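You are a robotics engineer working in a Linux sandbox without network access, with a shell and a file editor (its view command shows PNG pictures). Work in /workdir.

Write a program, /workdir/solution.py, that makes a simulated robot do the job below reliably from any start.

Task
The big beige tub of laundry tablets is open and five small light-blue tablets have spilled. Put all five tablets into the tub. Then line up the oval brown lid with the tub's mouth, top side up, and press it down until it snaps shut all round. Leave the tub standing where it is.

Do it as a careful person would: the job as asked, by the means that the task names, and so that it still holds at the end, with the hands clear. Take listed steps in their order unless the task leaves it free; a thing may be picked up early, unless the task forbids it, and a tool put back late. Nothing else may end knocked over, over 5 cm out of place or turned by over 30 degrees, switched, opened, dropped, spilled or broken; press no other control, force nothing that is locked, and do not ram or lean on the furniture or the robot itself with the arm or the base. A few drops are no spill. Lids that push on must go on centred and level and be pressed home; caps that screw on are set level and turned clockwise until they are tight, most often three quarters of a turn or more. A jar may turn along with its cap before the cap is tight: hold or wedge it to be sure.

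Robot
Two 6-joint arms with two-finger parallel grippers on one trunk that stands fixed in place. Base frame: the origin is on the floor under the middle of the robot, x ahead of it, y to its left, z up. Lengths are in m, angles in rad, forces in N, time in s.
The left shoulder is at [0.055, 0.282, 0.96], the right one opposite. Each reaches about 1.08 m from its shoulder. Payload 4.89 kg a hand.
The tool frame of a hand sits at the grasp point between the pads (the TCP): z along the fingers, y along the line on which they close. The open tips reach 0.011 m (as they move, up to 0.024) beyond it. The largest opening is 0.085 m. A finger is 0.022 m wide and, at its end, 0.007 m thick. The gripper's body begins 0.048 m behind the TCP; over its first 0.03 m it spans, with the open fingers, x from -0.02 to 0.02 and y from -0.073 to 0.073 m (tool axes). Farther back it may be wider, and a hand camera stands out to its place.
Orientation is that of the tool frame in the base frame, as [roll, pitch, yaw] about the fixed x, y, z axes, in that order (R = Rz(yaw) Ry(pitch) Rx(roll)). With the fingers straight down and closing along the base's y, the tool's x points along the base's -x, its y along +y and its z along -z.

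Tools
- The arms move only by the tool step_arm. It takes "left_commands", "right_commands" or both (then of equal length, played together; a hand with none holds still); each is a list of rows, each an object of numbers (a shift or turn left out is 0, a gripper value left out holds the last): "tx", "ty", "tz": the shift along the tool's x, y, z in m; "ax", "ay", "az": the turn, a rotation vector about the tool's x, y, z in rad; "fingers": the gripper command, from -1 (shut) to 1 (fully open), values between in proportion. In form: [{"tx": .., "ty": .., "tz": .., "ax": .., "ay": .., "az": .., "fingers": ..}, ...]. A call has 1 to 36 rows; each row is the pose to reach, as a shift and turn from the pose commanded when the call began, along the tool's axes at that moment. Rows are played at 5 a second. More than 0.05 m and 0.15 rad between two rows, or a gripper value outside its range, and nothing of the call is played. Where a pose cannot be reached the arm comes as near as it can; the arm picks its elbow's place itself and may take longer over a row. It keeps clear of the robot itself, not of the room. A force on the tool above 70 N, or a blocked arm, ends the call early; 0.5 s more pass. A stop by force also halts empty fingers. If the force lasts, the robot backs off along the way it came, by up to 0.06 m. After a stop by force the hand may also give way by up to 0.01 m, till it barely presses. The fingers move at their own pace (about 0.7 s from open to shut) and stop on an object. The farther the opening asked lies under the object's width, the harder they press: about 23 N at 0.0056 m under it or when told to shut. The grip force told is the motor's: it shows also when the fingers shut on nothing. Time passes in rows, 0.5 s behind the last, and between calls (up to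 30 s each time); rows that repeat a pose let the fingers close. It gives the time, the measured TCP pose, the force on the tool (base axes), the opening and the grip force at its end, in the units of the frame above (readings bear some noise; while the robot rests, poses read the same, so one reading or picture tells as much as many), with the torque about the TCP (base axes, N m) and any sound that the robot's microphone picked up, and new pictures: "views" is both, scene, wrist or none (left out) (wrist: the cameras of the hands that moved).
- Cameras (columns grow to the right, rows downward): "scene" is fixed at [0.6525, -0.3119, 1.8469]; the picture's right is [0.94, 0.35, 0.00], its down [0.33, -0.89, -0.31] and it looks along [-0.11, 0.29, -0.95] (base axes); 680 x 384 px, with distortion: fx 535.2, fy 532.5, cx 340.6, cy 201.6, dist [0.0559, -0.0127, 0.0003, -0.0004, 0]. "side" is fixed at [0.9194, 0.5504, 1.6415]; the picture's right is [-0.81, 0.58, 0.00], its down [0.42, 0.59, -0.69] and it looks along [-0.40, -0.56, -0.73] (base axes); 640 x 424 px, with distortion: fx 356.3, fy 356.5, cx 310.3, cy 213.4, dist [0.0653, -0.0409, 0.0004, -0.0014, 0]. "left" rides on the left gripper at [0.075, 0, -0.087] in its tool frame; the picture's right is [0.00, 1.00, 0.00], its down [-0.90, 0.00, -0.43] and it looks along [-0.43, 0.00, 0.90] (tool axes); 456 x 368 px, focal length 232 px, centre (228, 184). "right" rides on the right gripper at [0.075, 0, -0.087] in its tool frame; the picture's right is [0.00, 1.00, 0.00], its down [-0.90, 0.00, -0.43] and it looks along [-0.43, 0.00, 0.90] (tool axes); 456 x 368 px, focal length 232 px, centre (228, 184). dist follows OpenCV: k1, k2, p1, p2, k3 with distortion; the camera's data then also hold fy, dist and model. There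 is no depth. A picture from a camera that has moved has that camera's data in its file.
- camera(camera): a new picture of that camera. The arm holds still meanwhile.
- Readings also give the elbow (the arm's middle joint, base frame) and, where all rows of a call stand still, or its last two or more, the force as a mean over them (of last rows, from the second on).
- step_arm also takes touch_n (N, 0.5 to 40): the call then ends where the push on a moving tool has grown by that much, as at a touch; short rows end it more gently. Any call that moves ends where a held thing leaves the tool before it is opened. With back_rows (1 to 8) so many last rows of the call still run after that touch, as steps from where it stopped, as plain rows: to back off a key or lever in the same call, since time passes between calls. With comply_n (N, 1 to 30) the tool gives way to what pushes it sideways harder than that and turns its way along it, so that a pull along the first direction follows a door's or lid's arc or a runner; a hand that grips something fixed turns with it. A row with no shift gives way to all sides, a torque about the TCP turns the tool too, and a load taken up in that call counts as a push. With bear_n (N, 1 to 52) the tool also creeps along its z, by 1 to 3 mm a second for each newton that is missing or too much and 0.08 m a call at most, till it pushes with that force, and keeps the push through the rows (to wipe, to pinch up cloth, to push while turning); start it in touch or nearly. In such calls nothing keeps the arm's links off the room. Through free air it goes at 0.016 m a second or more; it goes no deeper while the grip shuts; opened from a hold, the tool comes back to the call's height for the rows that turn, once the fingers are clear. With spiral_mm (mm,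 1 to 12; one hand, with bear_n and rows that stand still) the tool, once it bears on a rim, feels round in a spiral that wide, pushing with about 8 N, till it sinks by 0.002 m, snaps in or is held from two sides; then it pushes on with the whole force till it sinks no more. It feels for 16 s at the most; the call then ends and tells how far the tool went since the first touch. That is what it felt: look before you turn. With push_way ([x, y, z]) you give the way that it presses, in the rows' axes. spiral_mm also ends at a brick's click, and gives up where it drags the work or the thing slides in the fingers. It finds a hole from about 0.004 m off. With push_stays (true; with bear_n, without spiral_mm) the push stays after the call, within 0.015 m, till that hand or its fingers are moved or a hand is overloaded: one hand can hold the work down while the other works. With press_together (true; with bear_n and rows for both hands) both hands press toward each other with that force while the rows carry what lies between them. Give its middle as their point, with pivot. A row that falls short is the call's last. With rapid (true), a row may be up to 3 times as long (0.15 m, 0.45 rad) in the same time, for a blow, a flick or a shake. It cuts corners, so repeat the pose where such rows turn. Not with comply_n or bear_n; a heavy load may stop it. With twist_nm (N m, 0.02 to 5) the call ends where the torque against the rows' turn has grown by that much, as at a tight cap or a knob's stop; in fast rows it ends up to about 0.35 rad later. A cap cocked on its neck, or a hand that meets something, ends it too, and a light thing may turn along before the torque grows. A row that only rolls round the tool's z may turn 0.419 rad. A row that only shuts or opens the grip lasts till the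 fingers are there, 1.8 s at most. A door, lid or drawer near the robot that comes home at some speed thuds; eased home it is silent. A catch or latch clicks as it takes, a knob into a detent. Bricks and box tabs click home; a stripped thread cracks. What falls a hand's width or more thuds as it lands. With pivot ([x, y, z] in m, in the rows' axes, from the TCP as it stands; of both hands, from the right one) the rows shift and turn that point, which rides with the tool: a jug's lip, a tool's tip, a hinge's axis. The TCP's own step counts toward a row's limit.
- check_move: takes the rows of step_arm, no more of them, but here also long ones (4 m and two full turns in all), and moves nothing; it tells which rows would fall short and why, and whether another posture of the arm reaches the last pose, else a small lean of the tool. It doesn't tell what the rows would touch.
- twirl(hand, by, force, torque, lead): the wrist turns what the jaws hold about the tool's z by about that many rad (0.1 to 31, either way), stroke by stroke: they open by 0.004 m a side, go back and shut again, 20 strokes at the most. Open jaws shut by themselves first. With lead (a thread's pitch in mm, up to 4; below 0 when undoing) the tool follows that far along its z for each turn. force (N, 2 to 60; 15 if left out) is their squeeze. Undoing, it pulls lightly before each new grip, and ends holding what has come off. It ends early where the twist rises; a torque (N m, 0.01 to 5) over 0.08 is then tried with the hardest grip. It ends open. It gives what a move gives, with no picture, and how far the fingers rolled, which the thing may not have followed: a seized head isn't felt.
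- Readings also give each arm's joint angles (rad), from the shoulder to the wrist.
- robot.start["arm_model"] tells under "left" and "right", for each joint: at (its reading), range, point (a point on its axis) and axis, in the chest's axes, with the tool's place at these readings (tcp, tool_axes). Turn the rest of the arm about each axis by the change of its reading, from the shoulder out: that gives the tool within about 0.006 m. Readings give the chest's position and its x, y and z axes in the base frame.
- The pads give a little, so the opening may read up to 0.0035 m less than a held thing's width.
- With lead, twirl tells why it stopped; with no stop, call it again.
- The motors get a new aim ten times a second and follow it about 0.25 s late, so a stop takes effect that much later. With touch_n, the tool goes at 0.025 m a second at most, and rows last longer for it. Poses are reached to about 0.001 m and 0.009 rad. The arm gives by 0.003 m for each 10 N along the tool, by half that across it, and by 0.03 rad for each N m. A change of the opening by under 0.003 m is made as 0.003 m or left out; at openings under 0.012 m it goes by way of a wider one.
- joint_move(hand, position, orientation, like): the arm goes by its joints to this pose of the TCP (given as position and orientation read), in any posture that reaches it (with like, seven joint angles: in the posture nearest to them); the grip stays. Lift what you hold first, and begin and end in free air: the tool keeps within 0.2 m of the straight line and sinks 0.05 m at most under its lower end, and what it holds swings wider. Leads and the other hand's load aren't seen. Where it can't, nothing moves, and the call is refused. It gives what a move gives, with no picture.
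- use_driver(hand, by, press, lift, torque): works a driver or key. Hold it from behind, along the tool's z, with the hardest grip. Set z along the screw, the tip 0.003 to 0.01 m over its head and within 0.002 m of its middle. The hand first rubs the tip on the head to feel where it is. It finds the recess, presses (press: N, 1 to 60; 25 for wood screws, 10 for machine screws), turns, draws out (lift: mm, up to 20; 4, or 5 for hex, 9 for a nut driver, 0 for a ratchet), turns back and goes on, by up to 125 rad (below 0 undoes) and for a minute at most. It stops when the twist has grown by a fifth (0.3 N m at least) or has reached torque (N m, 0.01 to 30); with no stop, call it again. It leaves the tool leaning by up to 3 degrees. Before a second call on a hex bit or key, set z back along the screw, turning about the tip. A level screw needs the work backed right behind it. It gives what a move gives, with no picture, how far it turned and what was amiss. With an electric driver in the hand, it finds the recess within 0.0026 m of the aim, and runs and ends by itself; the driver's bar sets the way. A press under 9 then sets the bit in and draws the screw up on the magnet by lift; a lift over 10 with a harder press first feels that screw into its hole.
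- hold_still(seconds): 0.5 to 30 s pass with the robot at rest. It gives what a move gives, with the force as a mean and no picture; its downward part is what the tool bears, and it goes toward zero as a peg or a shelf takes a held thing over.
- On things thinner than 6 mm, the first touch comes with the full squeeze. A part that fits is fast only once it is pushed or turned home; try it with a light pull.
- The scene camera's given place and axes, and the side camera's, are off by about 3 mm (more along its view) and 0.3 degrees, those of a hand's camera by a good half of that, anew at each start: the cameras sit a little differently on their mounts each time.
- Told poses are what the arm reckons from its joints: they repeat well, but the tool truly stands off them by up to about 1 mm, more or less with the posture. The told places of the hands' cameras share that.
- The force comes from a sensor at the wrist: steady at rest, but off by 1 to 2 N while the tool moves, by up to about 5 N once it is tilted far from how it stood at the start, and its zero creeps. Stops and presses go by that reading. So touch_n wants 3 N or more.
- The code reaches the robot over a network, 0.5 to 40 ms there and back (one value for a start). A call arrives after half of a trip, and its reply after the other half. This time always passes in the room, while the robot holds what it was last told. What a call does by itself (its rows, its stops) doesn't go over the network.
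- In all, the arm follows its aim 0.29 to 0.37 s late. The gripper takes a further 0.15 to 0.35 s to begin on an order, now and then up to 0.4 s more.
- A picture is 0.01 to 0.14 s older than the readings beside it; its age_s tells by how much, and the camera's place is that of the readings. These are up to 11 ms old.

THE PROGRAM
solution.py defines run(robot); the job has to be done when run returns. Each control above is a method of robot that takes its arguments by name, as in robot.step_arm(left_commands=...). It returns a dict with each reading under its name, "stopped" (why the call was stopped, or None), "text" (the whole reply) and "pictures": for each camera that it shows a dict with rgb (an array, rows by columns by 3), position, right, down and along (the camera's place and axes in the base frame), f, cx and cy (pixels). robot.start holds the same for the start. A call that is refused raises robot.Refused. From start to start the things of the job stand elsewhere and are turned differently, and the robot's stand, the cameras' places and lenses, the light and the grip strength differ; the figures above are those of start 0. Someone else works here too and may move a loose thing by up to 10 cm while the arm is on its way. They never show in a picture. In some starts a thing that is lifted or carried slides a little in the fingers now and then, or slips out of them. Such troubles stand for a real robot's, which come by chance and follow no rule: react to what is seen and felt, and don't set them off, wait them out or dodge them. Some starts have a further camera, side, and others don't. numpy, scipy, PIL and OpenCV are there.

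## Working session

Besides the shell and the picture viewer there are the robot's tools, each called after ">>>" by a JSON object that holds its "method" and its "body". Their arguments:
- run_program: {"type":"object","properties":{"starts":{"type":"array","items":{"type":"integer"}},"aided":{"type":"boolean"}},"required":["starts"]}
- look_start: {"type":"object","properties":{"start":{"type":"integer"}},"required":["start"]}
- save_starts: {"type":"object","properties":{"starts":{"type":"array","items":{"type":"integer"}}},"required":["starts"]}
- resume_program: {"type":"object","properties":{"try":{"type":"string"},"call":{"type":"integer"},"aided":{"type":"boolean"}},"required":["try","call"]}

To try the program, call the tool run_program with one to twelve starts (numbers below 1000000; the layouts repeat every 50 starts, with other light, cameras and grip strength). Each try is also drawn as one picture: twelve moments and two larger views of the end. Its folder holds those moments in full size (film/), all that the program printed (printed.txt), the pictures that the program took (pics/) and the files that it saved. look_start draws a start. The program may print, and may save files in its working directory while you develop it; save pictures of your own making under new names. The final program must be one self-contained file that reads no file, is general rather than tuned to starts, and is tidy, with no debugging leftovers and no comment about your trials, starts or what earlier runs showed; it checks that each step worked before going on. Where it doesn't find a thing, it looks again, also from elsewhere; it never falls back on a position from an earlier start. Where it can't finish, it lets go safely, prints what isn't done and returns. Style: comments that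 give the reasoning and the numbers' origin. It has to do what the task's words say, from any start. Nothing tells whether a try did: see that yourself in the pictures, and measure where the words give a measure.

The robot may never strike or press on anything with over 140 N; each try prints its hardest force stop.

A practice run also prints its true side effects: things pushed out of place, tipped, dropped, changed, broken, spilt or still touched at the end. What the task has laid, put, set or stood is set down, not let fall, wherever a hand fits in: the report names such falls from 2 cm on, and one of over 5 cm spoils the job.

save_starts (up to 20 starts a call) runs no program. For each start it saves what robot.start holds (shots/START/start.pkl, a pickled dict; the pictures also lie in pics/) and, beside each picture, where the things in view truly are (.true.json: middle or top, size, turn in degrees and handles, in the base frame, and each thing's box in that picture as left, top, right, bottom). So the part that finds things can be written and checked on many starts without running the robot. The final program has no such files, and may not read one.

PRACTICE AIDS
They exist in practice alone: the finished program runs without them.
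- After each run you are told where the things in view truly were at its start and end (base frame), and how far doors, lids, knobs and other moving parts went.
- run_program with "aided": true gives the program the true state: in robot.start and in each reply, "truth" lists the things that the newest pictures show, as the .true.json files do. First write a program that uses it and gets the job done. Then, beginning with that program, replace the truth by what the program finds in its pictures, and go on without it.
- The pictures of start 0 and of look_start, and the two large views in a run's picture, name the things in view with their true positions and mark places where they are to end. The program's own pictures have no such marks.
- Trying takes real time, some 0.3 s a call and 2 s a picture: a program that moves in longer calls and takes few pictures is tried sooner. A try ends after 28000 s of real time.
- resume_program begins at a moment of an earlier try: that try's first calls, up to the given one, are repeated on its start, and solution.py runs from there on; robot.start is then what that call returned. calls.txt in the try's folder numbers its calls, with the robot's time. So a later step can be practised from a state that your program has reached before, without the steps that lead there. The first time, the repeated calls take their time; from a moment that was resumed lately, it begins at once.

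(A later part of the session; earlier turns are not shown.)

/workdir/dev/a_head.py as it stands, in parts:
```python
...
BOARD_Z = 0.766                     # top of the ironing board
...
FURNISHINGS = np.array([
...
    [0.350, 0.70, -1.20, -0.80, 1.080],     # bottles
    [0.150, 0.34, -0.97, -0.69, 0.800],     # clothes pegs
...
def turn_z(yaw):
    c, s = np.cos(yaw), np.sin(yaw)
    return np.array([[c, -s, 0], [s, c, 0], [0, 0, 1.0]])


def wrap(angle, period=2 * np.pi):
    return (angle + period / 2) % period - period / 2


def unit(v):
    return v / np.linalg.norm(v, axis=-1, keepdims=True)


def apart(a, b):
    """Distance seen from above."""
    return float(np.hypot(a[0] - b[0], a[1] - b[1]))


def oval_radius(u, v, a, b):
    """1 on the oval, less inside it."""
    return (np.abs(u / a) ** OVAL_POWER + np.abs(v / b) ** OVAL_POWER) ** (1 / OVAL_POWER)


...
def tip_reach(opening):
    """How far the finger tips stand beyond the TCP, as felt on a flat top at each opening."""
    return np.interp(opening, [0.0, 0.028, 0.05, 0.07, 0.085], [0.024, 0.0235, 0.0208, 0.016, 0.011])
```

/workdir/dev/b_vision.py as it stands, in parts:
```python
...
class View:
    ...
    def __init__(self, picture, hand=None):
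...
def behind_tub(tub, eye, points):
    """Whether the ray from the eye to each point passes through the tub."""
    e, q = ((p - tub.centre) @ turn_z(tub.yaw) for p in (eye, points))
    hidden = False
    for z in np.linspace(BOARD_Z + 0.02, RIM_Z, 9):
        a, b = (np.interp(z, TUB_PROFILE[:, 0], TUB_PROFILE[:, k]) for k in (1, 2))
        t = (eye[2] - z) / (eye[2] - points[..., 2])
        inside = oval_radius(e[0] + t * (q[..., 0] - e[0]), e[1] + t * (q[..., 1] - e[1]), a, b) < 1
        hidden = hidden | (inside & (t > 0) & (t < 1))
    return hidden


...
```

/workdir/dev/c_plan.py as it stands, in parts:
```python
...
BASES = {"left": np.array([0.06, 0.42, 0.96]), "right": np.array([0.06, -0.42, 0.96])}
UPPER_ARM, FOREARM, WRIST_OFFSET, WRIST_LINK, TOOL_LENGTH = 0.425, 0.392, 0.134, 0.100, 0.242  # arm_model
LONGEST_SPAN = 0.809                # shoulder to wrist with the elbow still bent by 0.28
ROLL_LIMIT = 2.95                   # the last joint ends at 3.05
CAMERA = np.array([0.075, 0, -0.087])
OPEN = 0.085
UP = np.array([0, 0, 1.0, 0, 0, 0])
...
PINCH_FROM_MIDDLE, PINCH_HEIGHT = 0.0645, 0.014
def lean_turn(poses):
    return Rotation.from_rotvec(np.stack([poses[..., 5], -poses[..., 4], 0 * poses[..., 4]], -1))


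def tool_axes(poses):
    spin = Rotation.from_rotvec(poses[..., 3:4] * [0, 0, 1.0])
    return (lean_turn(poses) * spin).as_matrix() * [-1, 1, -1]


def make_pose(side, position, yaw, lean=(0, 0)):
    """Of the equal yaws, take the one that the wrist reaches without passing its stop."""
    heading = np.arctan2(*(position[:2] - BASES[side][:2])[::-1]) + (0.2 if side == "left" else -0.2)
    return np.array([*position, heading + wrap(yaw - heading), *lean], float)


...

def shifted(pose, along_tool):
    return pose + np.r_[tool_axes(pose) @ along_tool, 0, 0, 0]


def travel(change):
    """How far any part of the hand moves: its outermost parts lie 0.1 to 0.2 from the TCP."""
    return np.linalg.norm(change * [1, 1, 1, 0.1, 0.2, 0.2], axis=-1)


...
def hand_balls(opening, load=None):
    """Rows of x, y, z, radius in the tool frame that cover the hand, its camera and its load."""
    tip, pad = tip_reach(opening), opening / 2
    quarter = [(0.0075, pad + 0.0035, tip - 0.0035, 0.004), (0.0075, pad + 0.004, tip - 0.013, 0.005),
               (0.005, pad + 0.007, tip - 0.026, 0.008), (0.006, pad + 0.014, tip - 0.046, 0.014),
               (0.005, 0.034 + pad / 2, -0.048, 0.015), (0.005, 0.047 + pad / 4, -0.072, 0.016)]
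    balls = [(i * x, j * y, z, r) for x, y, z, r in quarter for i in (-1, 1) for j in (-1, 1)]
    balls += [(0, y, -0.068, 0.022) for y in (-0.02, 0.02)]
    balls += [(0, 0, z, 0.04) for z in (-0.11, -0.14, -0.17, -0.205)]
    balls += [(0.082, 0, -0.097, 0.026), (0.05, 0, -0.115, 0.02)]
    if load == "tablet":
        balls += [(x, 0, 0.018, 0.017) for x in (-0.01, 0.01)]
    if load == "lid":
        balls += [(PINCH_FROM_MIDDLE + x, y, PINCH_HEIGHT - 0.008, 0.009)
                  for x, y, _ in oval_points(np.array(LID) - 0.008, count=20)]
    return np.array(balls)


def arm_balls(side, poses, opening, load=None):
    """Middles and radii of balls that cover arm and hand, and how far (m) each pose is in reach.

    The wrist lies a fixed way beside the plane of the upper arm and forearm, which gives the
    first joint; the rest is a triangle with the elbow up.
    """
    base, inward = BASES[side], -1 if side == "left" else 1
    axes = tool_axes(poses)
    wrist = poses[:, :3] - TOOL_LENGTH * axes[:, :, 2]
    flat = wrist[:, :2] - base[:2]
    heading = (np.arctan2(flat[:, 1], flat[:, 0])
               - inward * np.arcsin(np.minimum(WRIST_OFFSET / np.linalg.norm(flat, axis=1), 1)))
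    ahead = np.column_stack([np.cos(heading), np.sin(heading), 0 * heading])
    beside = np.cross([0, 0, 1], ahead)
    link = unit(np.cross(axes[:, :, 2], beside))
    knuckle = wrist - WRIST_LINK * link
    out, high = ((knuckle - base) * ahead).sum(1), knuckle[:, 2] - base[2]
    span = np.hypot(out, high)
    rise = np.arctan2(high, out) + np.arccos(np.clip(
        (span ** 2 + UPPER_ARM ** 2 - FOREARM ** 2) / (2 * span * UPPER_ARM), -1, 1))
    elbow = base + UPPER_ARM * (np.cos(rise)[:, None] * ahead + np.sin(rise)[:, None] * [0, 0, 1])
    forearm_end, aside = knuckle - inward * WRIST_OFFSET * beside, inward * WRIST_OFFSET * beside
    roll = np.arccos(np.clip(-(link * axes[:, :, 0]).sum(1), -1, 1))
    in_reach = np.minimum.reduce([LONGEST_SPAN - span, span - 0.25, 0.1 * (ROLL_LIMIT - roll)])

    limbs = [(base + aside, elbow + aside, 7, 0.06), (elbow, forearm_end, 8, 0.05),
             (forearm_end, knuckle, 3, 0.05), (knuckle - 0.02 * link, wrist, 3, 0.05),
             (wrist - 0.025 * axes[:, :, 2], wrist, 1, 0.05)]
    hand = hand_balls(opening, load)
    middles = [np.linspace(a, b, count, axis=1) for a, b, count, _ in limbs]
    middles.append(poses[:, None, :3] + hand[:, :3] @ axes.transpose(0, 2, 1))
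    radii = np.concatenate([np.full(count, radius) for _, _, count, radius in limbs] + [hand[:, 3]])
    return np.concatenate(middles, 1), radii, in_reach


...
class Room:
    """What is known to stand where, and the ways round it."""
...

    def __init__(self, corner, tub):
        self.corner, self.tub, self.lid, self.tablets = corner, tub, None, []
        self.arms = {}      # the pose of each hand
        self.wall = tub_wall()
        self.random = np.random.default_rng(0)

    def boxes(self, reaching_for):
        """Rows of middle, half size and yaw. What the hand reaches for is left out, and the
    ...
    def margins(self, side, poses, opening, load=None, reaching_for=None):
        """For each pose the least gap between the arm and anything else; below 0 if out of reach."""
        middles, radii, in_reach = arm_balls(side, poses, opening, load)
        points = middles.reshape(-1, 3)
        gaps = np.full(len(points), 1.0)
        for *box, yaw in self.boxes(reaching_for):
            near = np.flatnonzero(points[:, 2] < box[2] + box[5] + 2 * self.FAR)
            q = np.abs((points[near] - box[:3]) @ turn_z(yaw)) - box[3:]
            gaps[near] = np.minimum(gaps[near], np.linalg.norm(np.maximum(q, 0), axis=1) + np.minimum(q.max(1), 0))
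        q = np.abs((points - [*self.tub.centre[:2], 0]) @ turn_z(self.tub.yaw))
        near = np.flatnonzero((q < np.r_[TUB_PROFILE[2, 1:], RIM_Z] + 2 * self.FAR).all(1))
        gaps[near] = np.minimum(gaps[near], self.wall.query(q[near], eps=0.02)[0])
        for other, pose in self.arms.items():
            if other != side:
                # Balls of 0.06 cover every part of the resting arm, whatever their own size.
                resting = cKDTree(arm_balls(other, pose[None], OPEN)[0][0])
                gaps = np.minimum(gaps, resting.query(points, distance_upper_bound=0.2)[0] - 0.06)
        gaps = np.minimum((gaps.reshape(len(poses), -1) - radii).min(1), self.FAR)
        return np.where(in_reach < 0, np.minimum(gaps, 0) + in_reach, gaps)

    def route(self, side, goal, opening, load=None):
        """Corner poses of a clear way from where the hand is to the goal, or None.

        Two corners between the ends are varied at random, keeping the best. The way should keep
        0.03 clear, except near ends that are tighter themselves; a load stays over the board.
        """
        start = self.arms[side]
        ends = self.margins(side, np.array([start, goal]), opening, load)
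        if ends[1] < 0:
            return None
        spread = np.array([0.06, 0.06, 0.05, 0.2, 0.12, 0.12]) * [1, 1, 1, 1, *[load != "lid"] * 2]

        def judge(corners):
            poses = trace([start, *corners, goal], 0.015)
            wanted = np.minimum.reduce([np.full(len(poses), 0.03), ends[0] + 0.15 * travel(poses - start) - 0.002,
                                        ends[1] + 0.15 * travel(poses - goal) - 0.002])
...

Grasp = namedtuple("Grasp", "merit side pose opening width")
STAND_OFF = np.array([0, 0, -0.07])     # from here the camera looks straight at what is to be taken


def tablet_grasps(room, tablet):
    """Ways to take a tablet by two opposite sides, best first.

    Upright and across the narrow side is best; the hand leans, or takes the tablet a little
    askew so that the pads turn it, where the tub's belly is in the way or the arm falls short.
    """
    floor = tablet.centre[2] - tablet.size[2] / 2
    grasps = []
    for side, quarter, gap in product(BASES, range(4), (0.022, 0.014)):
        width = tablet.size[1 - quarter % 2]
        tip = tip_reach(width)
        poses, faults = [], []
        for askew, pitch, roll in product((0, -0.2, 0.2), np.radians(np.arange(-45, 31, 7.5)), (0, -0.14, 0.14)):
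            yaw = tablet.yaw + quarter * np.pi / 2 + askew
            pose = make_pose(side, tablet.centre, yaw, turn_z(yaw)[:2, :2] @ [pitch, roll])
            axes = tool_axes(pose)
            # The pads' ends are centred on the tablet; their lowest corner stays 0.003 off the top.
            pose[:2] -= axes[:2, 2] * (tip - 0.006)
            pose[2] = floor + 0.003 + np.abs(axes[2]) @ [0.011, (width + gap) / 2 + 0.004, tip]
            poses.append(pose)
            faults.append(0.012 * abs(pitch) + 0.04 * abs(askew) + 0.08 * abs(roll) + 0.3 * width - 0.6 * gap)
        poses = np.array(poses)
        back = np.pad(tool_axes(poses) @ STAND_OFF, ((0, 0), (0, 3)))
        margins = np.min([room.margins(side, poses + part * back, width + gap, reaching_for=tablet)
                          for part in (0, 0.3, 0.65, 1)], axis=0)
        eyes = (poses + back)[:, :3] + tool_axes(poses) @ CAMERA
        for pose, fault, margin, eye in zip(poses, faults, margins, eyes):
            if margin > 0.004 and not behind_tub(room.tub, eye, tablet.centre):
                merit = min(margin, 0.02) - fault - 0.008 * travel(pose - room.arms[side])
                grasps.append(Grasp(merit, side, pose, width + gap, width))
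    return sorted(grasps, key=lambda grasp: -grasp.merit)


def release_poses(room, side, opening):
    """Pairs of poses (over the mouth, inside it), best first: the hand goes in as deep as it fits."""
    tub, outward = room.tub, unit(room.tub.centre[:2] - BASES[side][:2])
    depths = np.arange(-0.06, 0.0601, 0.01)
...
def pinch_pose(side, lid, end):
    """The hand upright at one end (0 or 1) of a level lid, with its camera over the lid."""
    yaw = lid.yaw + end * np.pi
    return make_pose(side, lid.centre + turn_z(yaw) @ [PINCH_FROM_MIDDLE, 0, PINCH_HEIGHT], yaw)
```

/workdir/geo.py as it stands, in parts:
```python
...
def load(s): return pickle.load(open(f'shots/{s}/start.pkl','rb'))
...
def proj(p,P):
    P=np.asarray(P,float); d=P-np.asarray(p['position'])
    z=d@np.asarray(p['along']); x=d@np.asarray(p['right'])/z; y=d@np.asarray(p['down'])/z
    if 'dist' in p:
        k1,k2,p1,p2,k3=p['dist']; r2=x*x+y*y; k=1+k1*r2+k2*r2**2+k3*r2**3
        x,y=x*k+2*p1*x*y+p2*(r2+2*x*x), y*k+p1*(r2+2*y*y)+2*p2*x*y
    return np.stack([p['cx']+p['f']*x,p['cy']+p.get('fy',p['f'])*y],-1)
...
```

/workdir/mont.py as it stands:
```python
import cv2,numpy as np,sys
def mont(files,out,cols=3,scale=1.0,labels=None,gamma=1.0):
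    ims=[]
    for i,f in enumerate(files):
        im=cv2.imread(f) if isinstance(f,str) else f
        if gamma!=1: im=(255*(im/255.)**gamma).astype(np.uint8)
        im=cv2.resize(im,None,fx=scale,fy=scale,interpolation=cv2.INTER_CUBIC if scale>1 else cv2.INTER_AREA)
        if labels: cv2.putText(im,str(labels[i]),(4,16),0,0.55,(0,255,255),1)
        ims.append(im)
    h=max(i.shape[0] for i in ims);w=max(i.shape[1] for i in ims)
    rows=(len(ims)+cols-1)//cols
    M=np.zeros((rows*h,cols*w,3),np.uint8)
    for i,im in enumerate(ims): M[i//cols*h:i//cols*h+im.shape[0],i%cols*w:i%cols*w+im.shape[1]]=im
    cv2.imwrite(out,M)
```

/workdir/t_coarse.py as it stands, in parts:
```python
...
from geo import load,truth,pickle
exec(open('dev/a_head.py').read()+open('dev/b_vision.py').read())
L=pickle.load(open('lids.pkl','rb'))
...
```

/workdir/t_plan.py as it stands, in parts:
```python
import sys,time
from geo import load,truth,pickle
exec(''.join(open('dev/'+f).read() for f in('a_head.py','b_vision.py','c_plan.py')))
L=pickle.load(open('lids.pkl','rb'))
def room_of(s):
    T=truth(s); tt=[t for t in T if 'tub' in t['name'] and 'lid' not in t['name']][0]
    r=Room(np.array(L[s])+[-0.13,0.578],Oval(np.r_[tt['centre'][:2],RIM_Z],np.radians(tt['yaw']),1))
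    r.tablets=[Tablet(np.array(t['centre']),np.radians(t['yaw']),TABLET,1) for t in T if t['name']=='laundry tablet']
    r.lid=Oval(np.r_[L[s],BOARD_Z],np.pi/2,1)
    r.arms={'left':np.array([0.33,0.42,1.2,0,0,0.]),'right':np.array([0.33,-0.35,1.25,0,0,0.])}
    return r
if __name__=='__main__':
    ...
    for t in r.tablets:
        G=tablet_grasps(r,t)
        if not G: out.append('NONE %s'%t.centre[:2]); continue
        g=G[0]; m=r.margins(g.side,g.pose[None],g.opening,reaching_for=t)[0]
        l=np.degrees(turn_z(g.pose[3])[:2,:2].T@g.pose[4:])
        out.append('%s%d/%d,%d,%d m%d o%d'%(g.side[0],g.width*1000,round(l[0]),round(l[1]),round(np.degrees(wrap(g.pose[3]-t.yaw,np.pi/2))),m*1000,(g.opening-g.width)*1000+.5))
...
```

```bash
cd /workdir && python - <<'EOF'
s=open('dev/a_head.py').read()
a=s.index("    [0.355, 0.60, -0.66"); b=s.index("    [0.350, 0.70, -1.20")
s=s[:a]+'''    [0.358, 0.53, -0.63, -0.290, 0.862],    # the iron's carton
    [0.366, 0.53, -0.38, -0.338, 0.905],    # the iron's handle, which slopes up and away
    [0.388, 0.53, -0.38, -0.338, 0.940],
    [0.415, 0.53, -0.42, -0.300, 0.975],    # the iron's body
    [0.460, 0.53, -0.41, -0.310, 1.015],
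    [0.520, 0.66, -0.64, -0.280, 0.980],    # the carton's open flap
'''+s[b:]
open('dev/a_head.py','w').write(s)
EOF
cat > t_boxes.py <<'EOF'
from t_plan import *
from geo import proj
from mont import mont
ims=[]
for s,cam in ((37,'scene'),(31,'side'),(9,'side'),(0,'side')):
    d=load(s); r=room_of(s); p=d['pictures'][cam]; k=1.5
    im=cv2.resize((255*(p['rgb'][...,::-1]/255.)**0.6).astype(np.uint8),None,fx=k,fy=k,interpolation=cv2.INTER_CUBIC)
    for x0,x1,y0,y1,top in FURNISHINGS[:-1]:
        c=np.array([[x0,y0,top],[x1,y0,top],[x1,y1,top],[x0,y1,top]])+np.r_[r.corner,0]
        u=proj(p,c)*k
        if np.abs(u).max()<3000: cv2.polylines(im,[u.astype(np.int32)],True,(0,255,0),1)
    ims.append(im)
mont(ims,'v/boxes.png',2,1)
EOF
python t_boxes.py; python t_plan.py | awk '/NONE| m[0-9] | m1[0-3] /' | cut -c1-190
```

```text
9 NONE [ 0.806 -0.033] | l28/0,0,0 m35 o22 | l28/0,0,0 m35 o22 | l28/0,0,0 m35 o22 | l28/0,0,0 m20 o22 ['l d50 l0', 'r d50 l0'] 6.0
14 l28/0,0,0 m35 o22 | l28/0,0,0 m35 o22 | l28/0,0,0 m35 o22 | l28/8,8,0 m5 o22 | r28/15,0,0 m28 o22 ['l d50 l0', 'r d50 l0'] 5.8
21 l28/7,8,0 m12 o22 | l38/7,0,0 m23 o22 | l28/0,0,0 m35 o22 | l28/0,0,0 m35 o22 | l28/0,0,0 m20 o22 ['l d50 l0', 'r d50 l0'] 6.3
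31 NONE [0.874 0.045] | l28/0,0,0 m23 o22 | l28/0,0,0 m31 o22 | l28/0,0,0 m35 o22 | l28/0,0,0 m30 o22 ['l d50 l0', 'r d50 l0'] 6.1
32 l28/15,0,0 m20 o22 | l28/0,0,0 m35 o22 | l38/0,0,0 m27 o22 | l28/0,0,0 m30 o22 | l28/0,0,0 m7 o22 ['l d49 l4', 'r d50 l0'] 6.8
34 l28/0,0,0 m25 o22 | l28/0,0,0 m35 o22 | l38/0,0,0 m29 o22 | l38/-45,0,0 m12 o22 | l28/0,0,0 m29 o22 ['l d50 l0', 'r d50 l0'] 5.2
35 l28/0,-8,0 m11 o22 | l38/0,0,0 m36 o22 | l28/0,0,0 m35 o22 | l28/0,0,0 m18 o22 | l28/0,0,0 m35 o22 ['l d50 l0', 'r d50 l0'] 6.4
37 NONE [ 0.882 -0.002] | l28/0,0,0 m22 o22 | l28/0,0,0 m29 o22 | l38/0,0,0 m23 o22 | l28/0,0,0 m32 o22 ['l d50 l0', 'r d50 l0'] 5.6
48 r38/30,0,0 m12 o22 | l28/0,0,0 m19 o22 | l28/0,0,0 m35 o22 | l28/0,0,0 m24 o22 | l28/0,0,0 m26 o22 ['l d50 l0', 'r d50 l0'] 3.8
```

View /workdir/v/boxes.png

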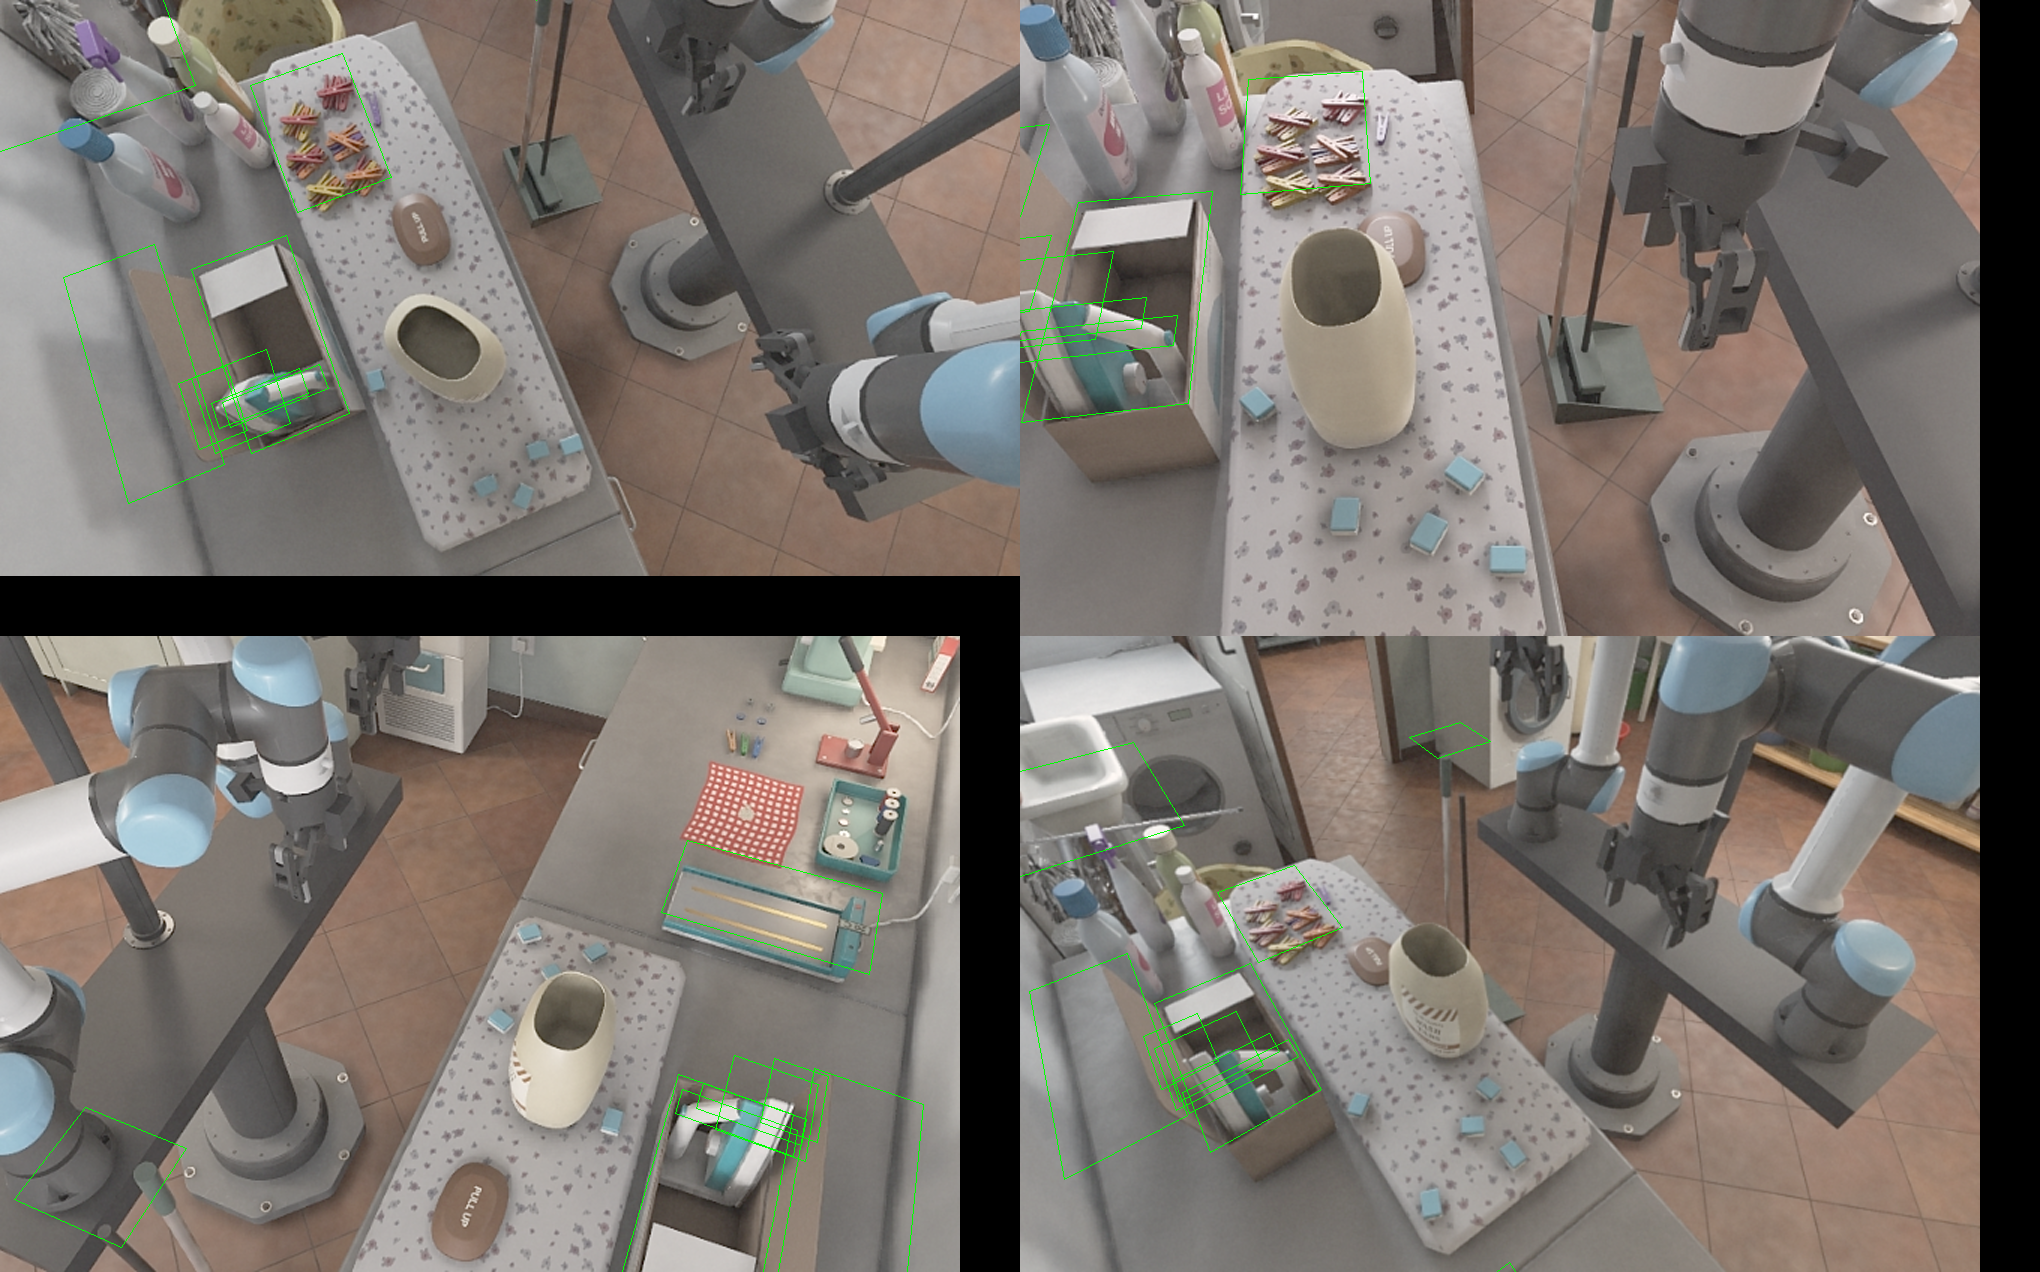

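```bash
cd /workdir && cat > t_hard.py <<'EOF'
from t_plan import *
rng=np.random.default_rng(0)
def build(side,t,q,X,gap):
    width=t.size[1-q%2]; tip=tip_reach(width); P=[]
    yaw=t.yaw+q*np.pi/2+X[:,0]; c,s=np.cos(yaw),np.sin(yaw)
    P=np.column_stack([np.tile(t.centre,(len(X),1)),yaw,c*X[:,1]-s*X[:,2],s*X[:,1]+c*X[:,2]])
    A=tool_axes(P)
    P[:,:2]-=A[:,:2,2]*(tip-0.006)+np.column_stack([c,s])*X[:,3:4]
    P[:,2]=BOARD_Z+0.003+np.abs(A[:,2])@[0.011,(width+gap)/2+0.004,tip]
    return P,width
for s,xy in ((9,(0.806,-0.033)),(31,(0.874,0.045)),(37,(0.882,-0.002)),(14,None),(35,None)):
    r=room_of(s)
    t=min(r.tablets,key=lambda t:apart(t.centre,xy)) if xy else max(r.tablets,key=lambda t:t.centre[0]-0.3*abs(t.centre[1]-r.tub.centre[1]))
    print(s,t.centre,np.degrees(t.yaw),'tub',r.tub.centre,np.degrees(r.tub.yaw))
    for lim in ((0.2,1.1,0.14,0.008),(0.35,1.1,0.26,0.01),(0.6,1.1,0.26,0.01),(0.35,1.1,0.5,0.01)):
        res=[]
        for side,q in product(BASES,range(4)):
            lim_=np.array(lim); X=rng.uniform(-1,1,(500,4))*lim_
            for it in range(4):
                P,w=build(side,t,q,X,0.014); m=r.margins(side,P,w+0.014,reaching_for=t); o=np.argsort(-m)[:10]; b=(m[o[0]],side,q,X[o[0]],P[o[0]],w)
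                X=np.clip(np.repeat(X[o],20,0)+rng.normal(size=(200,4))*lim_*0.15/(it+1),-lim_,lim_)
            res.append(b)
        res.sort(key=lambda b:-b[0])
        print('   ',lim,[('%.0fmm %s w%d'%(m*1000,side[0],w*1000),np.degrees(x[:3]).round().tolist(),round(x[3]*1000),'reach %.0f'%(1000*arm_balls(side,p[None],0.04)[2][0])) for m,side,q,x,p,w in res[:2]])
EOF
python t_hard.py
```

```text
9 [ 0.806 -0.033  0.775] -87.0 tub [0.7   0.01  0.978] -90.0
    (0.2, 1.1, 0.14, 0.008) [('7mm r w28', [1.0, -63.0, 8.0], -8, 'reach 135'), ('6mm r w28', [2.0, 59.0, -8.0], 8, 'reach 139')]
    (0.35, 1.1, 0.26, 0.01) [('8mm r w28', [6.0, -63.0, 15.0], -9, 'reach 141'), ('7mm r w28', [5.0, 61.0, -13.0], 8, 'reach 136')]
    (0.6, 1.1, 0.26, 0.01) [('8mm r w28', [3.0, -63.0, 11.0], -10, 'reach 137'), ('5mm r w28', [10.0, 57.0, -15.0], 3, 'reach 125')]
    (0.35, 1.1, 0.5, 0.01) [('11mm r w38', [20.0, -11.0, 29.0], 9, 'reach 32'), ('11mm r w28', [20.0, 53.0, -29.0], 8, 'reach 114')]
31 [0.874 0.045 0.775] 128.0 tub [0.75  0.028 0.978] -87.0
    (0.2, 1.1, 0.14, 0.008) [('8mm l w38', [-8.0, -4.0, -4.0], 0, 'reach 13'), ('1mm r w38', [-4.0, -5.0, -1.0], 0, 'reach 3')]
    (0.35, 1.1, 0.26, 0.01) [('11mm l w38', [-3.0, 11.0, 14.0], -4, 'reach 50'), ('3mm l w28', [9.0, 6.0, -15.0], 4, 'reach 24')]
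    (0.6, 1.1, 0.26, 0.01) [('11mm l w38', [-3.0, 12.0, 15.0], -6, 'reach 51'), ('8mm l w28', [-26.0, -63.0, 12.0], -10, 'reach 101')]
    (0.35, 1.1, 0.5, 0.01) [('20mm l w38', [-11.0, 16.0, 29.0], -8, 'reach 44'), ('13mm l w28', [15.0, 8.0, -29.0], 9, 'reach 25')]
37 [ 0.882 -0.002  0.775] -94.0 tub [0.733 0.002 0.978] 123.00000000000001
    (0.2, 1.1, 0.14, 0.008) [('9mm l w28', [11.0, 58.0, 8.0], 7, 'reach 113'), ('8mm l w28', [11.0, -57.0, -8.0], -4, 'reach 90')]
    (0.35, 1.1, 0.26, 0.01) [('12mm l w28', [9.0, 58.0, 14.0], 10, 'reach 120'), ('11mm l w28', [20.0, -60.0, -0.0], -9, 'reach 73')]
    (0.6, 1.1, 0.26, 0.01) [('13mm l w28', [31.0, -61.0, 15.0], -9, 'reach 53'), ('12mm l w28', [24.0, 58.0, -6.0], 10, 'reach 113')]
    (0.35, 1.1, 0.5, 0.01) [('18mm l w38', [19.0, -1.0, 28.0], 5, 'reach 33'), ('16mm l w38', [-19.0, 3.0, -29.0], 8, 'reach 14')]
14 [0.872 0.012 0.775] 46.0 tub [ 0.75  -0.04   0.978] -90.0
    (0.2, 1.1, 0.14, 0.008) [('25mm l w28', [11.0, -44.0, -8.0], -6, 'reach 0'), ('23mm l w28', [11.0, 43.0, 8.0], 4, 'reach 2')]
    (0.35, 1.1, 0.26, 0.01) [('34mm l w28', [20.0, 50.0, 15.0], 10, 'reach 55'), ('34mm l w28', [20.0, -63.0, -12.0], -7, 'reach 25')]
    (0.6, 1.1, 0.26, 0.01) [('35mm l w28', [30.0, -54.0, -3.0], -10, 'reach 43'), ('34mm l w28', [20.0, 48.0, 15.0], 9, 'reach 57')]
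    (0.35, 1.1, 0.5, 0.01) [('35mm l w28', [16.0, 48.0, 22.0], 10, 'reach 69'), ('35mm l w28', [20.0, -55.0, -17.0], -9, 'reach 60')]
35 [0.839 0.054 0.775] 119.0 tub [0.7   0.01  0.978] -90.0
    (0.2, 1.1, 0.14, 0.008) [('21mm l w28', [-11.0, -63.0, 8.0], -8, 'reach 88'), ('17mm l w28', [11.0, 1.0, -8.0], 0, 'reach 41')]
    (0.35, 1.1, 0.26, 0.01) [('27mm l w28', [-10.0, -63.0, 15.0], -10, 'reach 96'), ('25mm l w28', [-13.0, 43.0, -15.0], 10, 'reach 116')]
    (0.6, 1.1, 0.26, 0.01) [('27mm l w38', [-30.0, -0.0, 15.0], -10, 'reach 0'), ('27mm l w28', [-14.0, -63.0, 10.0], -10, 'reach 102')]
    (0.35, 1.1, 0.5, 0.01) [('34mm l w28', [9.0, 7.0, -28.0], 10, 'reach 21'), ('28mm l w28', [-4.0, -28.0, 24.0], -10, 'reach 72')]
```

```bash
cd /workdir && cat > t_lid.py <<'EOF'
from t_plan import *
for s in range(50):
    r=room_of(s); r.tablets=[]; out=[]
    for side in BASES:
        pk=[1000*min(arm_balls(side,(pinch_pose(side,r.lid,e)+UP*h)[None],0.085)[2][0] for h in(0,0.04)) for e in(0,1)]
        mk=[1000*min(r.margins(side,(pinch_pose(side,r.lid,e)+UP*h)[None],0.085,reaching_for=r.lid)[0] for h in(0,0.04)) for e in(0,1)]
        pl=[1000*arm_balls(side,(pinch_pose(side,r.tub,e)+UP*0.03)[None],0.085)[2][0] for e in(0,1)]
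        out.append((side[0],np.round(pk).astype(int).tolist(),np.round(mk).astype(int).tolist(),np.round(pl).astype(int).tolist()))
    ok=[min(max(o[2]),max(o[3])) for o in out]
    if ok[1]<25: print(s,L[s],r.tub.centre[:2],round(np.degrees(r.tub.yaw)),out,ok)
EOF
python t_lid.py
```

```text
5 (0.7, -0.25) [ 0.778 -0.019] -176 [('l', [31, -62], [-4, -62], [30, -33]), ('r', [153, 142], [33, 30], [11, -20])] [-4, 11]
8 (0.7, -0.3) [ 0.782 -0.008] 11 [('l', [-4, -100], [-4, -100], [-27, 42]), ('r', [146, 150], [33, 27], [-30, -1])] [-4, -1]
11 (0.75, -0.25) [0.774 0.027] -164 [('l', [-6, -96], [-7, -96], [48, -2]), ('r', [152, 142], [33, 19], [-6, -42])] [-7, -6]
12 (0.75, -0.25) [0.735 0.041] 25 [('l', [-6, -96], [-7, -96], [44, 64]), ('r', [152, 142], [33, 19], [-20, -19])] [-7, -19]
23 (0.7, -0.2) [0.8   0.055] 118 [('l', [65, -25], [29, -25], [66, -17]), ('r', [160, 135], [33, 30], [-25, -15])] [29, -15]
29 (0.75, -0.25) [ 0.744 -0.067] -2 [('l', [-6, -96], [-8, -103], [-32, 27]), ('r', [152, 142], [7, 19], [31, 18])] [-8, 19]
32 (0.7, -0.3) [ 0.799 -0.025] 1 [('l', [-4, -100], [-4, -100], [-54, 24]), ('r', [146, 150], [33, 27], [-34, 15])] [-4, 15]
36 (0.75, -0.3) [ 0.742 -0.081] 129 [('l', [-39, -133], [-46, -134], [26, -46]), ('r', [145, 149], [16, 14], [102, 76])] [-46, 16]
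39 (0.75, -0.2) [0.844 0.008] 170 [('l', [27, -60], [13, -60], [-2, -82]), ('r', [159, 135], [32, 25], [15, -80])] [-2, 15]
43 (0.75, -0.2) [0.814 0.086] 132 [('l', [27, -60], [17, -60], [44, -22]), ('r', [159, 135], [32, 25], [-39, -56])] [17, -39]
```

```bash
cd /workdir && python - <<'EOF'
s=open('dev/c_plan.py').read()

# pose helpers with a true unwinding of the wrist
a=s.index("def make_pose("); b=s.index("def shifted(")
s=s[:a]+'''def wrist_of(side, poses):
    """Tool axes, wrist centre, first joint, the link before the wrist, and the last joint.

    The wrist lies a fixed way beside the plane of upper arm and forearm, toward the robot's middle.
    """
    axes = tool_axes(poses)
    wrist = poses[..., :3] - TOOL_LENGTH * axes[..., 2]
    x, y = wrist[..., 0] - BASES[side][0], wrist[..., 1] - BASES[side][1]
    heading = np.arctan2(y, x) + np.sign(BASES[side][1]) * np.arcsin(np.minimum(WRIST_OFFSET / np.hypot(x, y), 1))
    link = unit(np.cross(axes[..., 2], np.stack([-np.sin(heading), np.cos(heading), 0 * heading], -1)))
    roll = np.arctan2(-(link * axes[..., 1]).sum(-1), -(link * axes[..., 0]).sum(-1))
    return axes, wrist, heading, link, roll


def unwound(side, poses):
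    """Of the yaws a whole turn apart, take the one that the last joint reaches."""
    poses = np.array(poses, float)
    _, _, heading, _, roll = wrist_of(side, poses)
    poses[..., 3] = heading + roll + wrap(poses[..., 3] - heading - roll)
    return poses


def pose_of(side, position, axes):
    lean = axes[:2, 2] / np.sinc(np.arccos(np.clip(-axes[2, 2], -1, 1)) / np.pi)
    upright = lean_turn(np.r_[0, 0, 0, 0, lean]).inv().as_matrix() @ axes
    return unwound(side, [*position, np.arctan2(-upright[1, 0], -upright[0, 0]), *lean])


'''+s[b:]
s=s.replace('''def shifted(pose, along_tool):
    return pose + np.r_[tool_axes(pose) @ along_tool, 0, 0, 0]
''','''def shifted(poses, along_tool):
    shift = tool_axes(poses) @ along_tool
    return poses + np.concatenate([shift, 0 * shift], -1)
''')
s=s.replace("balls += [(x, 0, 0.018, 0.017) for x in (-0.01, 0.01)]","balls += [(x, 0, 0.019, 0.019) for x in (-0.008, 0.008)]")
a=s.index("def arm_balls("); b=s.index("    out, high = ")
s=s[:a]+'''def arm_balls(side, poses, opening, load=None):
    """Middles and radii of balls that cover arm and hand, and by how much (m) each pose is in reach."""
    base = BASES[side]
    axes, wrist, heading, link, roll = wrist_of(side, poses)
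    ahead = np.column_stack([np.cos(heading), np.sin(heading), 0 * heading])
    knuckle = wrist - WRIST_LINK * link
'''+s[b:]
a=s.index("    forearm_end, aside = "); b=s.index("    hand = hand_balls(")
s=s[:a]+'''    aside = np.sign(base[1]) * WRIST_OFFSET * np.cross(ahead, [0, 0, 1])
    in_reach = np.minimum.reduce([LONGEST_SPAN - span, span - 0.25, 0.1 * (ROLL_LIMIT - np.abs(roll))])

    limbs = [(base + aside, elbow + aside, 7, 0.06), (elbow, knuckle - aside, 8, 0.05),
             (knuckle - aside, knuckle, 3, 0.05), (knuckle - 0.02 * link, wrist, 3, 0.05),
             (wrist - 0.025 * axes[..., 2], wrist, 1, 0.05)]
'''+s[b:]
s=s.replace('''    def __init__(self, corner, tub):
        self.corner, self.tub, self.lid, self.tablets = corner, tub, None, []
        self.arms = {}      # the pose of each hand
''','''    def __init__(self, arms, corner, tub):
        self.arms, self.corner, self.tub, self.lid, self.tablets = arms, corner, tub, None, []
''')
s=s.replace('''        for other, pose in self.arms.items():
            if other != side:
                # Balls of 0.06 cover every part of the resting arm, whatever their own size.
                resting = cKDTree(arm_balls(other, pose[None], OPEN)[0][0])
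                gaps = np.minimum(gaps, resting.query(points, distance_upper_bound=0.2)[0] - 0.06)
''','''        # Balls of 0.06 cover every part of the other arm, whatever their own size.
        other = cKDTree(arm_balls(OTHER[side], self.arms[OTHER[side]].pose[None], OPEN)[0][0])
        gaps = np.minimum(gaps, other.query(points, distance_upper_bound=0.18)[0] - 0.06)
''')
s=s.replace("start = self.arms[side]\n","start = self.arms[side].pose\n")
s=s.replace('UPPER_ARM, FOREARM, WRIST','OTHER = {"left": "right", "right": "left"}\nUPPER_ARM, FOREARM, WRIST',1)
a=s.index("Grasp = namedtuple(")
s=s[:a]+'''Grasp = namedtuple("Grasp", "merit side pose opening width")
STAND_OFF = np.array([0, 0, -0.07])     # from here the camera looks straight at what is to be taken


def tablet_grasp(room, tablet, failed):
    """The best way to take a tablet by two opposite sides, unlike the failed poses; or None.

    Upright and across the narrow side is best. Where the tub's belly is in the way or the arm
    falls short, the hand pitches (far, if its camera is on top), and it may roll a little or
    take the tablet askew or off its middle: the pads straighten that out as they close.
    """
    floor = tablet.centre[2] - tablet.size[2] / 2

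    def judge(side, quarter, gap, styles):
        askew, pitch, roll, along = styles.T
        width, yaw = tablet.size[1 - quarter % 2], tablet.yaw + quarter * np.pi / 2 + askew
        c, s, tip = np.cos(yaw), np.sin(yaw), tip_reach(width)
        poses = np.column_stack([tablet.centre[0] + c * along, tablet.centre[1] + s * along, 0 * yaw,
                                 yaw, c * pitch - s * roll, s * pitch + c * roll])
        axes = tool_axes(poses)
        # The pads' ends come beside the tablet, with their lowest corner 0.003 off the top.
        poses[:, :2] -= axes[:, :2, 2] * (tip - 0.006)
        poses[:, 2] = floor + 0.003 + np.abs(axes[:, 2]) @ [0.011, (width + gap) / 2 + 0.004, tip]
        poses = unwound(side, poses)
        way_in = np.concatenate([shifted(poses, part * STAND_OFF) for part in (0, 0.3, 0.65, 1)])
        margins = room.margins(side, way_in, width + gap, reaching_for=tablet).reshape(4, -1).min(0)
        eyes = shifted(poses, STAND_OFF + CAMERA)[:, :3]
        usable = (margins > 0.003) & ~behind_tub(room.tub, eyes, tablet.centre)
        for pose in failed:
            usable &= travel(poses - pose) > 0.03
        merits = (np.minimum(margins, 0.02) - np.abs(styles) @ [0.015, 0.005, 0.025, 0.3] - 0.3 * width + 0.5 * gap
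                  - 0.008 * travel(poses - room.arms[side].pose) - 1.0 * ~usable)
        order = np.argsort(-merits)
        return Grasp(merits[order[0]], side, poses[order[0]], width + gap, width), styles[order[:6]]

    def refined(side, quarter, gap):
        """Styles (askew, pitch, roll, shift) are drawn at random, then nearer and nearer the best."""
        slant = 0.25 if gap > 0.02 else 0.1
        low, high = np.array([-slant, -1.1, -0.8 * slant, -0.007]), np.array([slant, 0.45, 0.8 * slant, 0.007])
        styles = room.random.uniform(low, high, (80, 4))
        for spread in (0.2, 0.1, 0.05, 0.0):
            grasp, best = judge(side, quarter, gap, styles)
            change = room.random.normal(size=(36, 4)) * spread * (high - low)
            styles = np.clip(np.vstack([best, np.repeat(best, 6, 0) + change]), low, high)
        return grasp

    ways = list(product(BASES, range(4), (0.024, 0.015)))
    plain = np.outer(np.arange(-0.6, 0.46, 0.15), [0, 1, 0, 0])
    grasps = [judge(*way, plain)[0] for way in ways]
    if max(grasp.merit for grasp in grasps) < 0.013:
        grasps += [refined(*way) for way in ways]
    best = max(grasps, key=lambda grasp: grasp.merit)
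    return best if best.merit > -0.5 else None


def release_poses(room, side, opening):
    """A pose over the mouth and one as deep inside it as the hand fits; or None."""
    tub, outward = room.tub, unit(room.tub.centre[:2] - BASES[side][:2])
    depths = np.arange(-0.06, 0.0601, 0.01)
    best = (-1, None)
    for half_turn, askew, lean in product((0, np.pi), (0, -0.25, 0.25), (0, 0.08, 0.16, 0.26, 0.38, 0.5)):
        middle = unwound(side, [*tub.centre, tub.yaw + np.pi / 2 + half_turn + askew, *lean * outward])
        poses = np.array([shifted(middle, [0, 0, depth]) for depth in depths])
        last = np.cumprod(room.margins(side, poses, opening, "tablet") > 0.006).sum() - 1
        merit = depths[last] - 0.03 * (lean + abs(askew) + travel(middle - room.arms[side].pose))
        if last >= 0 and depths[last] > -0.001 and merit > best[0]:
            best = (merit, (poses[0], poses[last]))
    return best[1]


def viewpoint(room, side, target, distance, yaws):
    """A pose from which the hand's camera sees the target from steeply above; or None.

    The target is put 15 degrees off the fingers' direction, in the part of the picture that
    they leave free.
    """
    sight = np.array([-np.sin(0.26), 0, np.cos(0.26)])
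    leans = np.outer([0, 0.08, 0.16, 0.26, 0.38, 0.5, 0.65], unit(target[:2] - BASES[side][:2]))
    poses = np.array([[*target, yaw, *lean] for yaw in yaws for lean in leans])
    poses = unwound(side, shifted(poses, -distance * sight - CAMERA))
    eyes = shifted(poses, CAMERA)[:, :3]
    usable = (room.margins(side, poses, OPEN) > 0.02) & ~behind_tub(room.tub, eyes, target)
    costs = np.linalg.norm(poses[:, 4:], axis=1) + travel(poses - room.arms[side].pose)
    return poses[usable][costs[usable].argmin()] if usable.any() else None


def pinch_pose(side, lid, end):
    """The hand upright at one end (0 or 1) of a level lid, with its camera over the lid."""
    yaw = lid.yaw + end * np.pi
    return unwound(side, [*lid.centre + turn_z(yaw) @ [PINCH_FROM_MIDDLE, 0, PINCH_HEIGHT], yaw, 0, 0])


Carry = namedtuple("Carry", "side end place place_end")


def lid_carry(room):
    """Which hand takes the lid by which end, and where and which way round it puts it; or None.

    Where no hand reaches both the lid and the tub, one sets the lid down within the other's reach.
    """
    def ease(side, oval, end, load=None):
        """The room round the hand at that end of the oval, and on its way up from there."""
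        poses = pinch_pose(side, oval, end) + np.outer([0, 0.03], UP)
        gap = room.margins(side, poses, OPEN, load, reaching_for=room.lid).min()
        return min(gap, arm_balls(side, poses, OPEN)[2].min(), 0.03)

    def best_end(side, oval, load=None):
        return max((ease(side, oval, end, load) - 0.001 * abs(pinch_pose(side, oval, end)[3]), end) for end in (0, 1))

    over_tub = room.tub._replace(centre=room.tub.centre + [0, 0, 0.003])
    takes = {side: best_end(side, room.lid) for side in BASES}
    seats = {side: max((min(arm_balls(side, (pinch_pose(side, over_tub, end) + 0.025 * UP)[None], OPEN)[2][0], 0.03)
                        - 0.002 * abs(pinch_pose(side, over_tub, end)[3] - pinch_pose(side, room.lid, takes[side][1])[3]), end)
                       for end in (0, 1)) for side in BASES}
    side = max(BASES, key=lambda side: min(takes[side][0], seats[side][0]))
    if min(takes[side][0], seats[side][0]) > 0.002:
        return Carry(side, takes[side][1], room.tub, seats[side][1])
    return None
'''
open('dev/c_plan.py','w').write(s)

s=open('dev/b_vision.py').read()
s=s.replace('''        t = (eye[2] - z) / (eye[2] - points[..., 2])
        inside = oval_radius(e[0] + t * (q[..., 0] - e[0]), e[1] + t * (q[..., 1] - e[1]), a, b) < 1
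        hidden = hidden | (inside & (t > 0) & (t < 1))''','''        t = (eye[..., 2] - z) / (eye[..., 2] - points[..., 2])
        u, v = (e[..., k] + t * (q[..., k] - e[..., k]) for k in (0, 1))
        hidden = hidden | ((oval_radius(u, v, a, b) < 1) & (t > 0) & (t < 1))''')
open('dev/b_vision.py','w').write(s)

s=open('t_plan.py').read()
s=s.replace("r=Room(np.array","r=Room({h:NS(pose=p) for h,p in {'left':np.array([0.40,0.40,1.22,0,0,0.]),'right':np.array([0.40,-0.36,1.22,0,0,0.])}.items()},np.array")
s=s.replace("    r.arms={'left':np.array([0.33,0.42,1.2,0,0,0.]),'right':np.array([0.33,-0.35,1.25,0,0,0.])}\n","")
s=s.replace("import sys,time","import sys,time\nfrom types import SimpleNamespace as NS")
s=s.replace("G=tablet_grasps(r,t)\n        if not G:","g=tablet_grasp(r,t,[])\n        if not g:").replace("g=G[0]; ","")
s=s.replace("R[0][1]","R[1]").replace("ir)","ir,wrist_of(h,p)[4],d[h+'_joint angles'][6])")
s=s.replace("        l=np.degrees","""        home=r.arms[g.side].pose; pre=shifted(g.pose,STAND_OFF); w1=r.route(g.side,pre,g.opening); r.arms[g.side].pose=pre
        R=release_poses(r,g.side,g.width+0.012); keep=r.tablets; r.tablets=[x for x in keep if x is not t]; w2=r.route(g.side,R[0],g.width,'tablet'); r.tablets=keep; r.arms[g.side].pose=home
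        if w1 is None or w2 is None: out.append('NOROUTE%d%d'%(w1 is None,w2 is None))
        l=np.degrees""")
open('t_plan.py','w').write(s)
EOF
python t_plan.py | awk 'NR<3||/NO| m[0-9] | m1[0-5] /' | cut -c1-200
python - <<'EOF'
import sys; sys.path.insert(0,'/workdir')
import os; os.chdir('/workdir')
from geo import *
for h in('left','right'):
    P=np.array([load(s)[h+'_position']+load(s)[h+'_orientation'] for s in range(50)]); print(h,np.abs(P).min(0),np.abs(P).max(0),P[:,1].min(),P[:,1].max())
EOF
```

```text
[ 4.900e-01  2.710e-01  1.204e+00 -2.000e-03 -2.000e-03  1.000e-03] [0.0091 0.4217 1.3819] [0.009, 0.4149, 1.382] [0.21798388] 0.032661911354875894 0.033
[ 3.680e-01 -1.210e-01  1.298e+00 -1.000e-03 -1.000e-03 -2.000e-03] [ 0.0146 -0.4421  1.382 ] [0.011, -0.436, 1.3819] [0.15210834] -0.45330090069829226 0.452
9 r28/-59,1,-3 m3 o15 | l28/0,0,0 m35 o24 | l28/0,0,0 m35 o24 | l28/0,0,0 m35 o24 | l28/0,0,0 m20 o24 ['l d50 l0', 'r d50 l0'] 5.0
31 l38/7,11,-2 m5 o24 | l28/0,0,0 m22 o24 | l28/0,0,0 m31 o24 | l28/0,0,0 m35 o24 | l28/0,0,0 m30 o24 ['l d50 l0', 'r d50 l0'] 5.1
32 l38/9,0,0 m22 o24 | l28/0,0,0 m35 o24 | l38/0,0,0 m27 o24 | l28/0,0,0 m30 o24 | l28/-10,0,7 m12 o24 ['l d49 l4', 'r d50 l0'] 4.9
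35 l28/0,-8,8 m15 o24 | l38/0,0,0 m36 o24 | l28/0,0,0 m35 o24 | l28/-9,0,0 m18 o24 | l28/0,0,0 m35 o24 ['l d50 l0', 'r d50 l0'] 5.7
37 l28/-61,-9,14 m6 o24 | l28/0,0,0 m21 o24 | l28/0,0,0 m29 o24 | l38/0,0,0 m22 o24 | l28/0,0,0 m32 o24 ['l d50 l0', 'r d50 l0'] 5.8
left [0.344  0.1264 1.1908 3.14   0.     3.139 ] [5.636e-01 4.115e-01 1.298e+00 3.142e+00 3.000e-03 3.142e+00] 0.1264 0.4115
right [0.3604 0.0406 1.1942 3.138  0.     3.138 ] [0.5194 0.2711 1.2979 3.142  0.004  3.142 ] -0.2711 -0.0406
```

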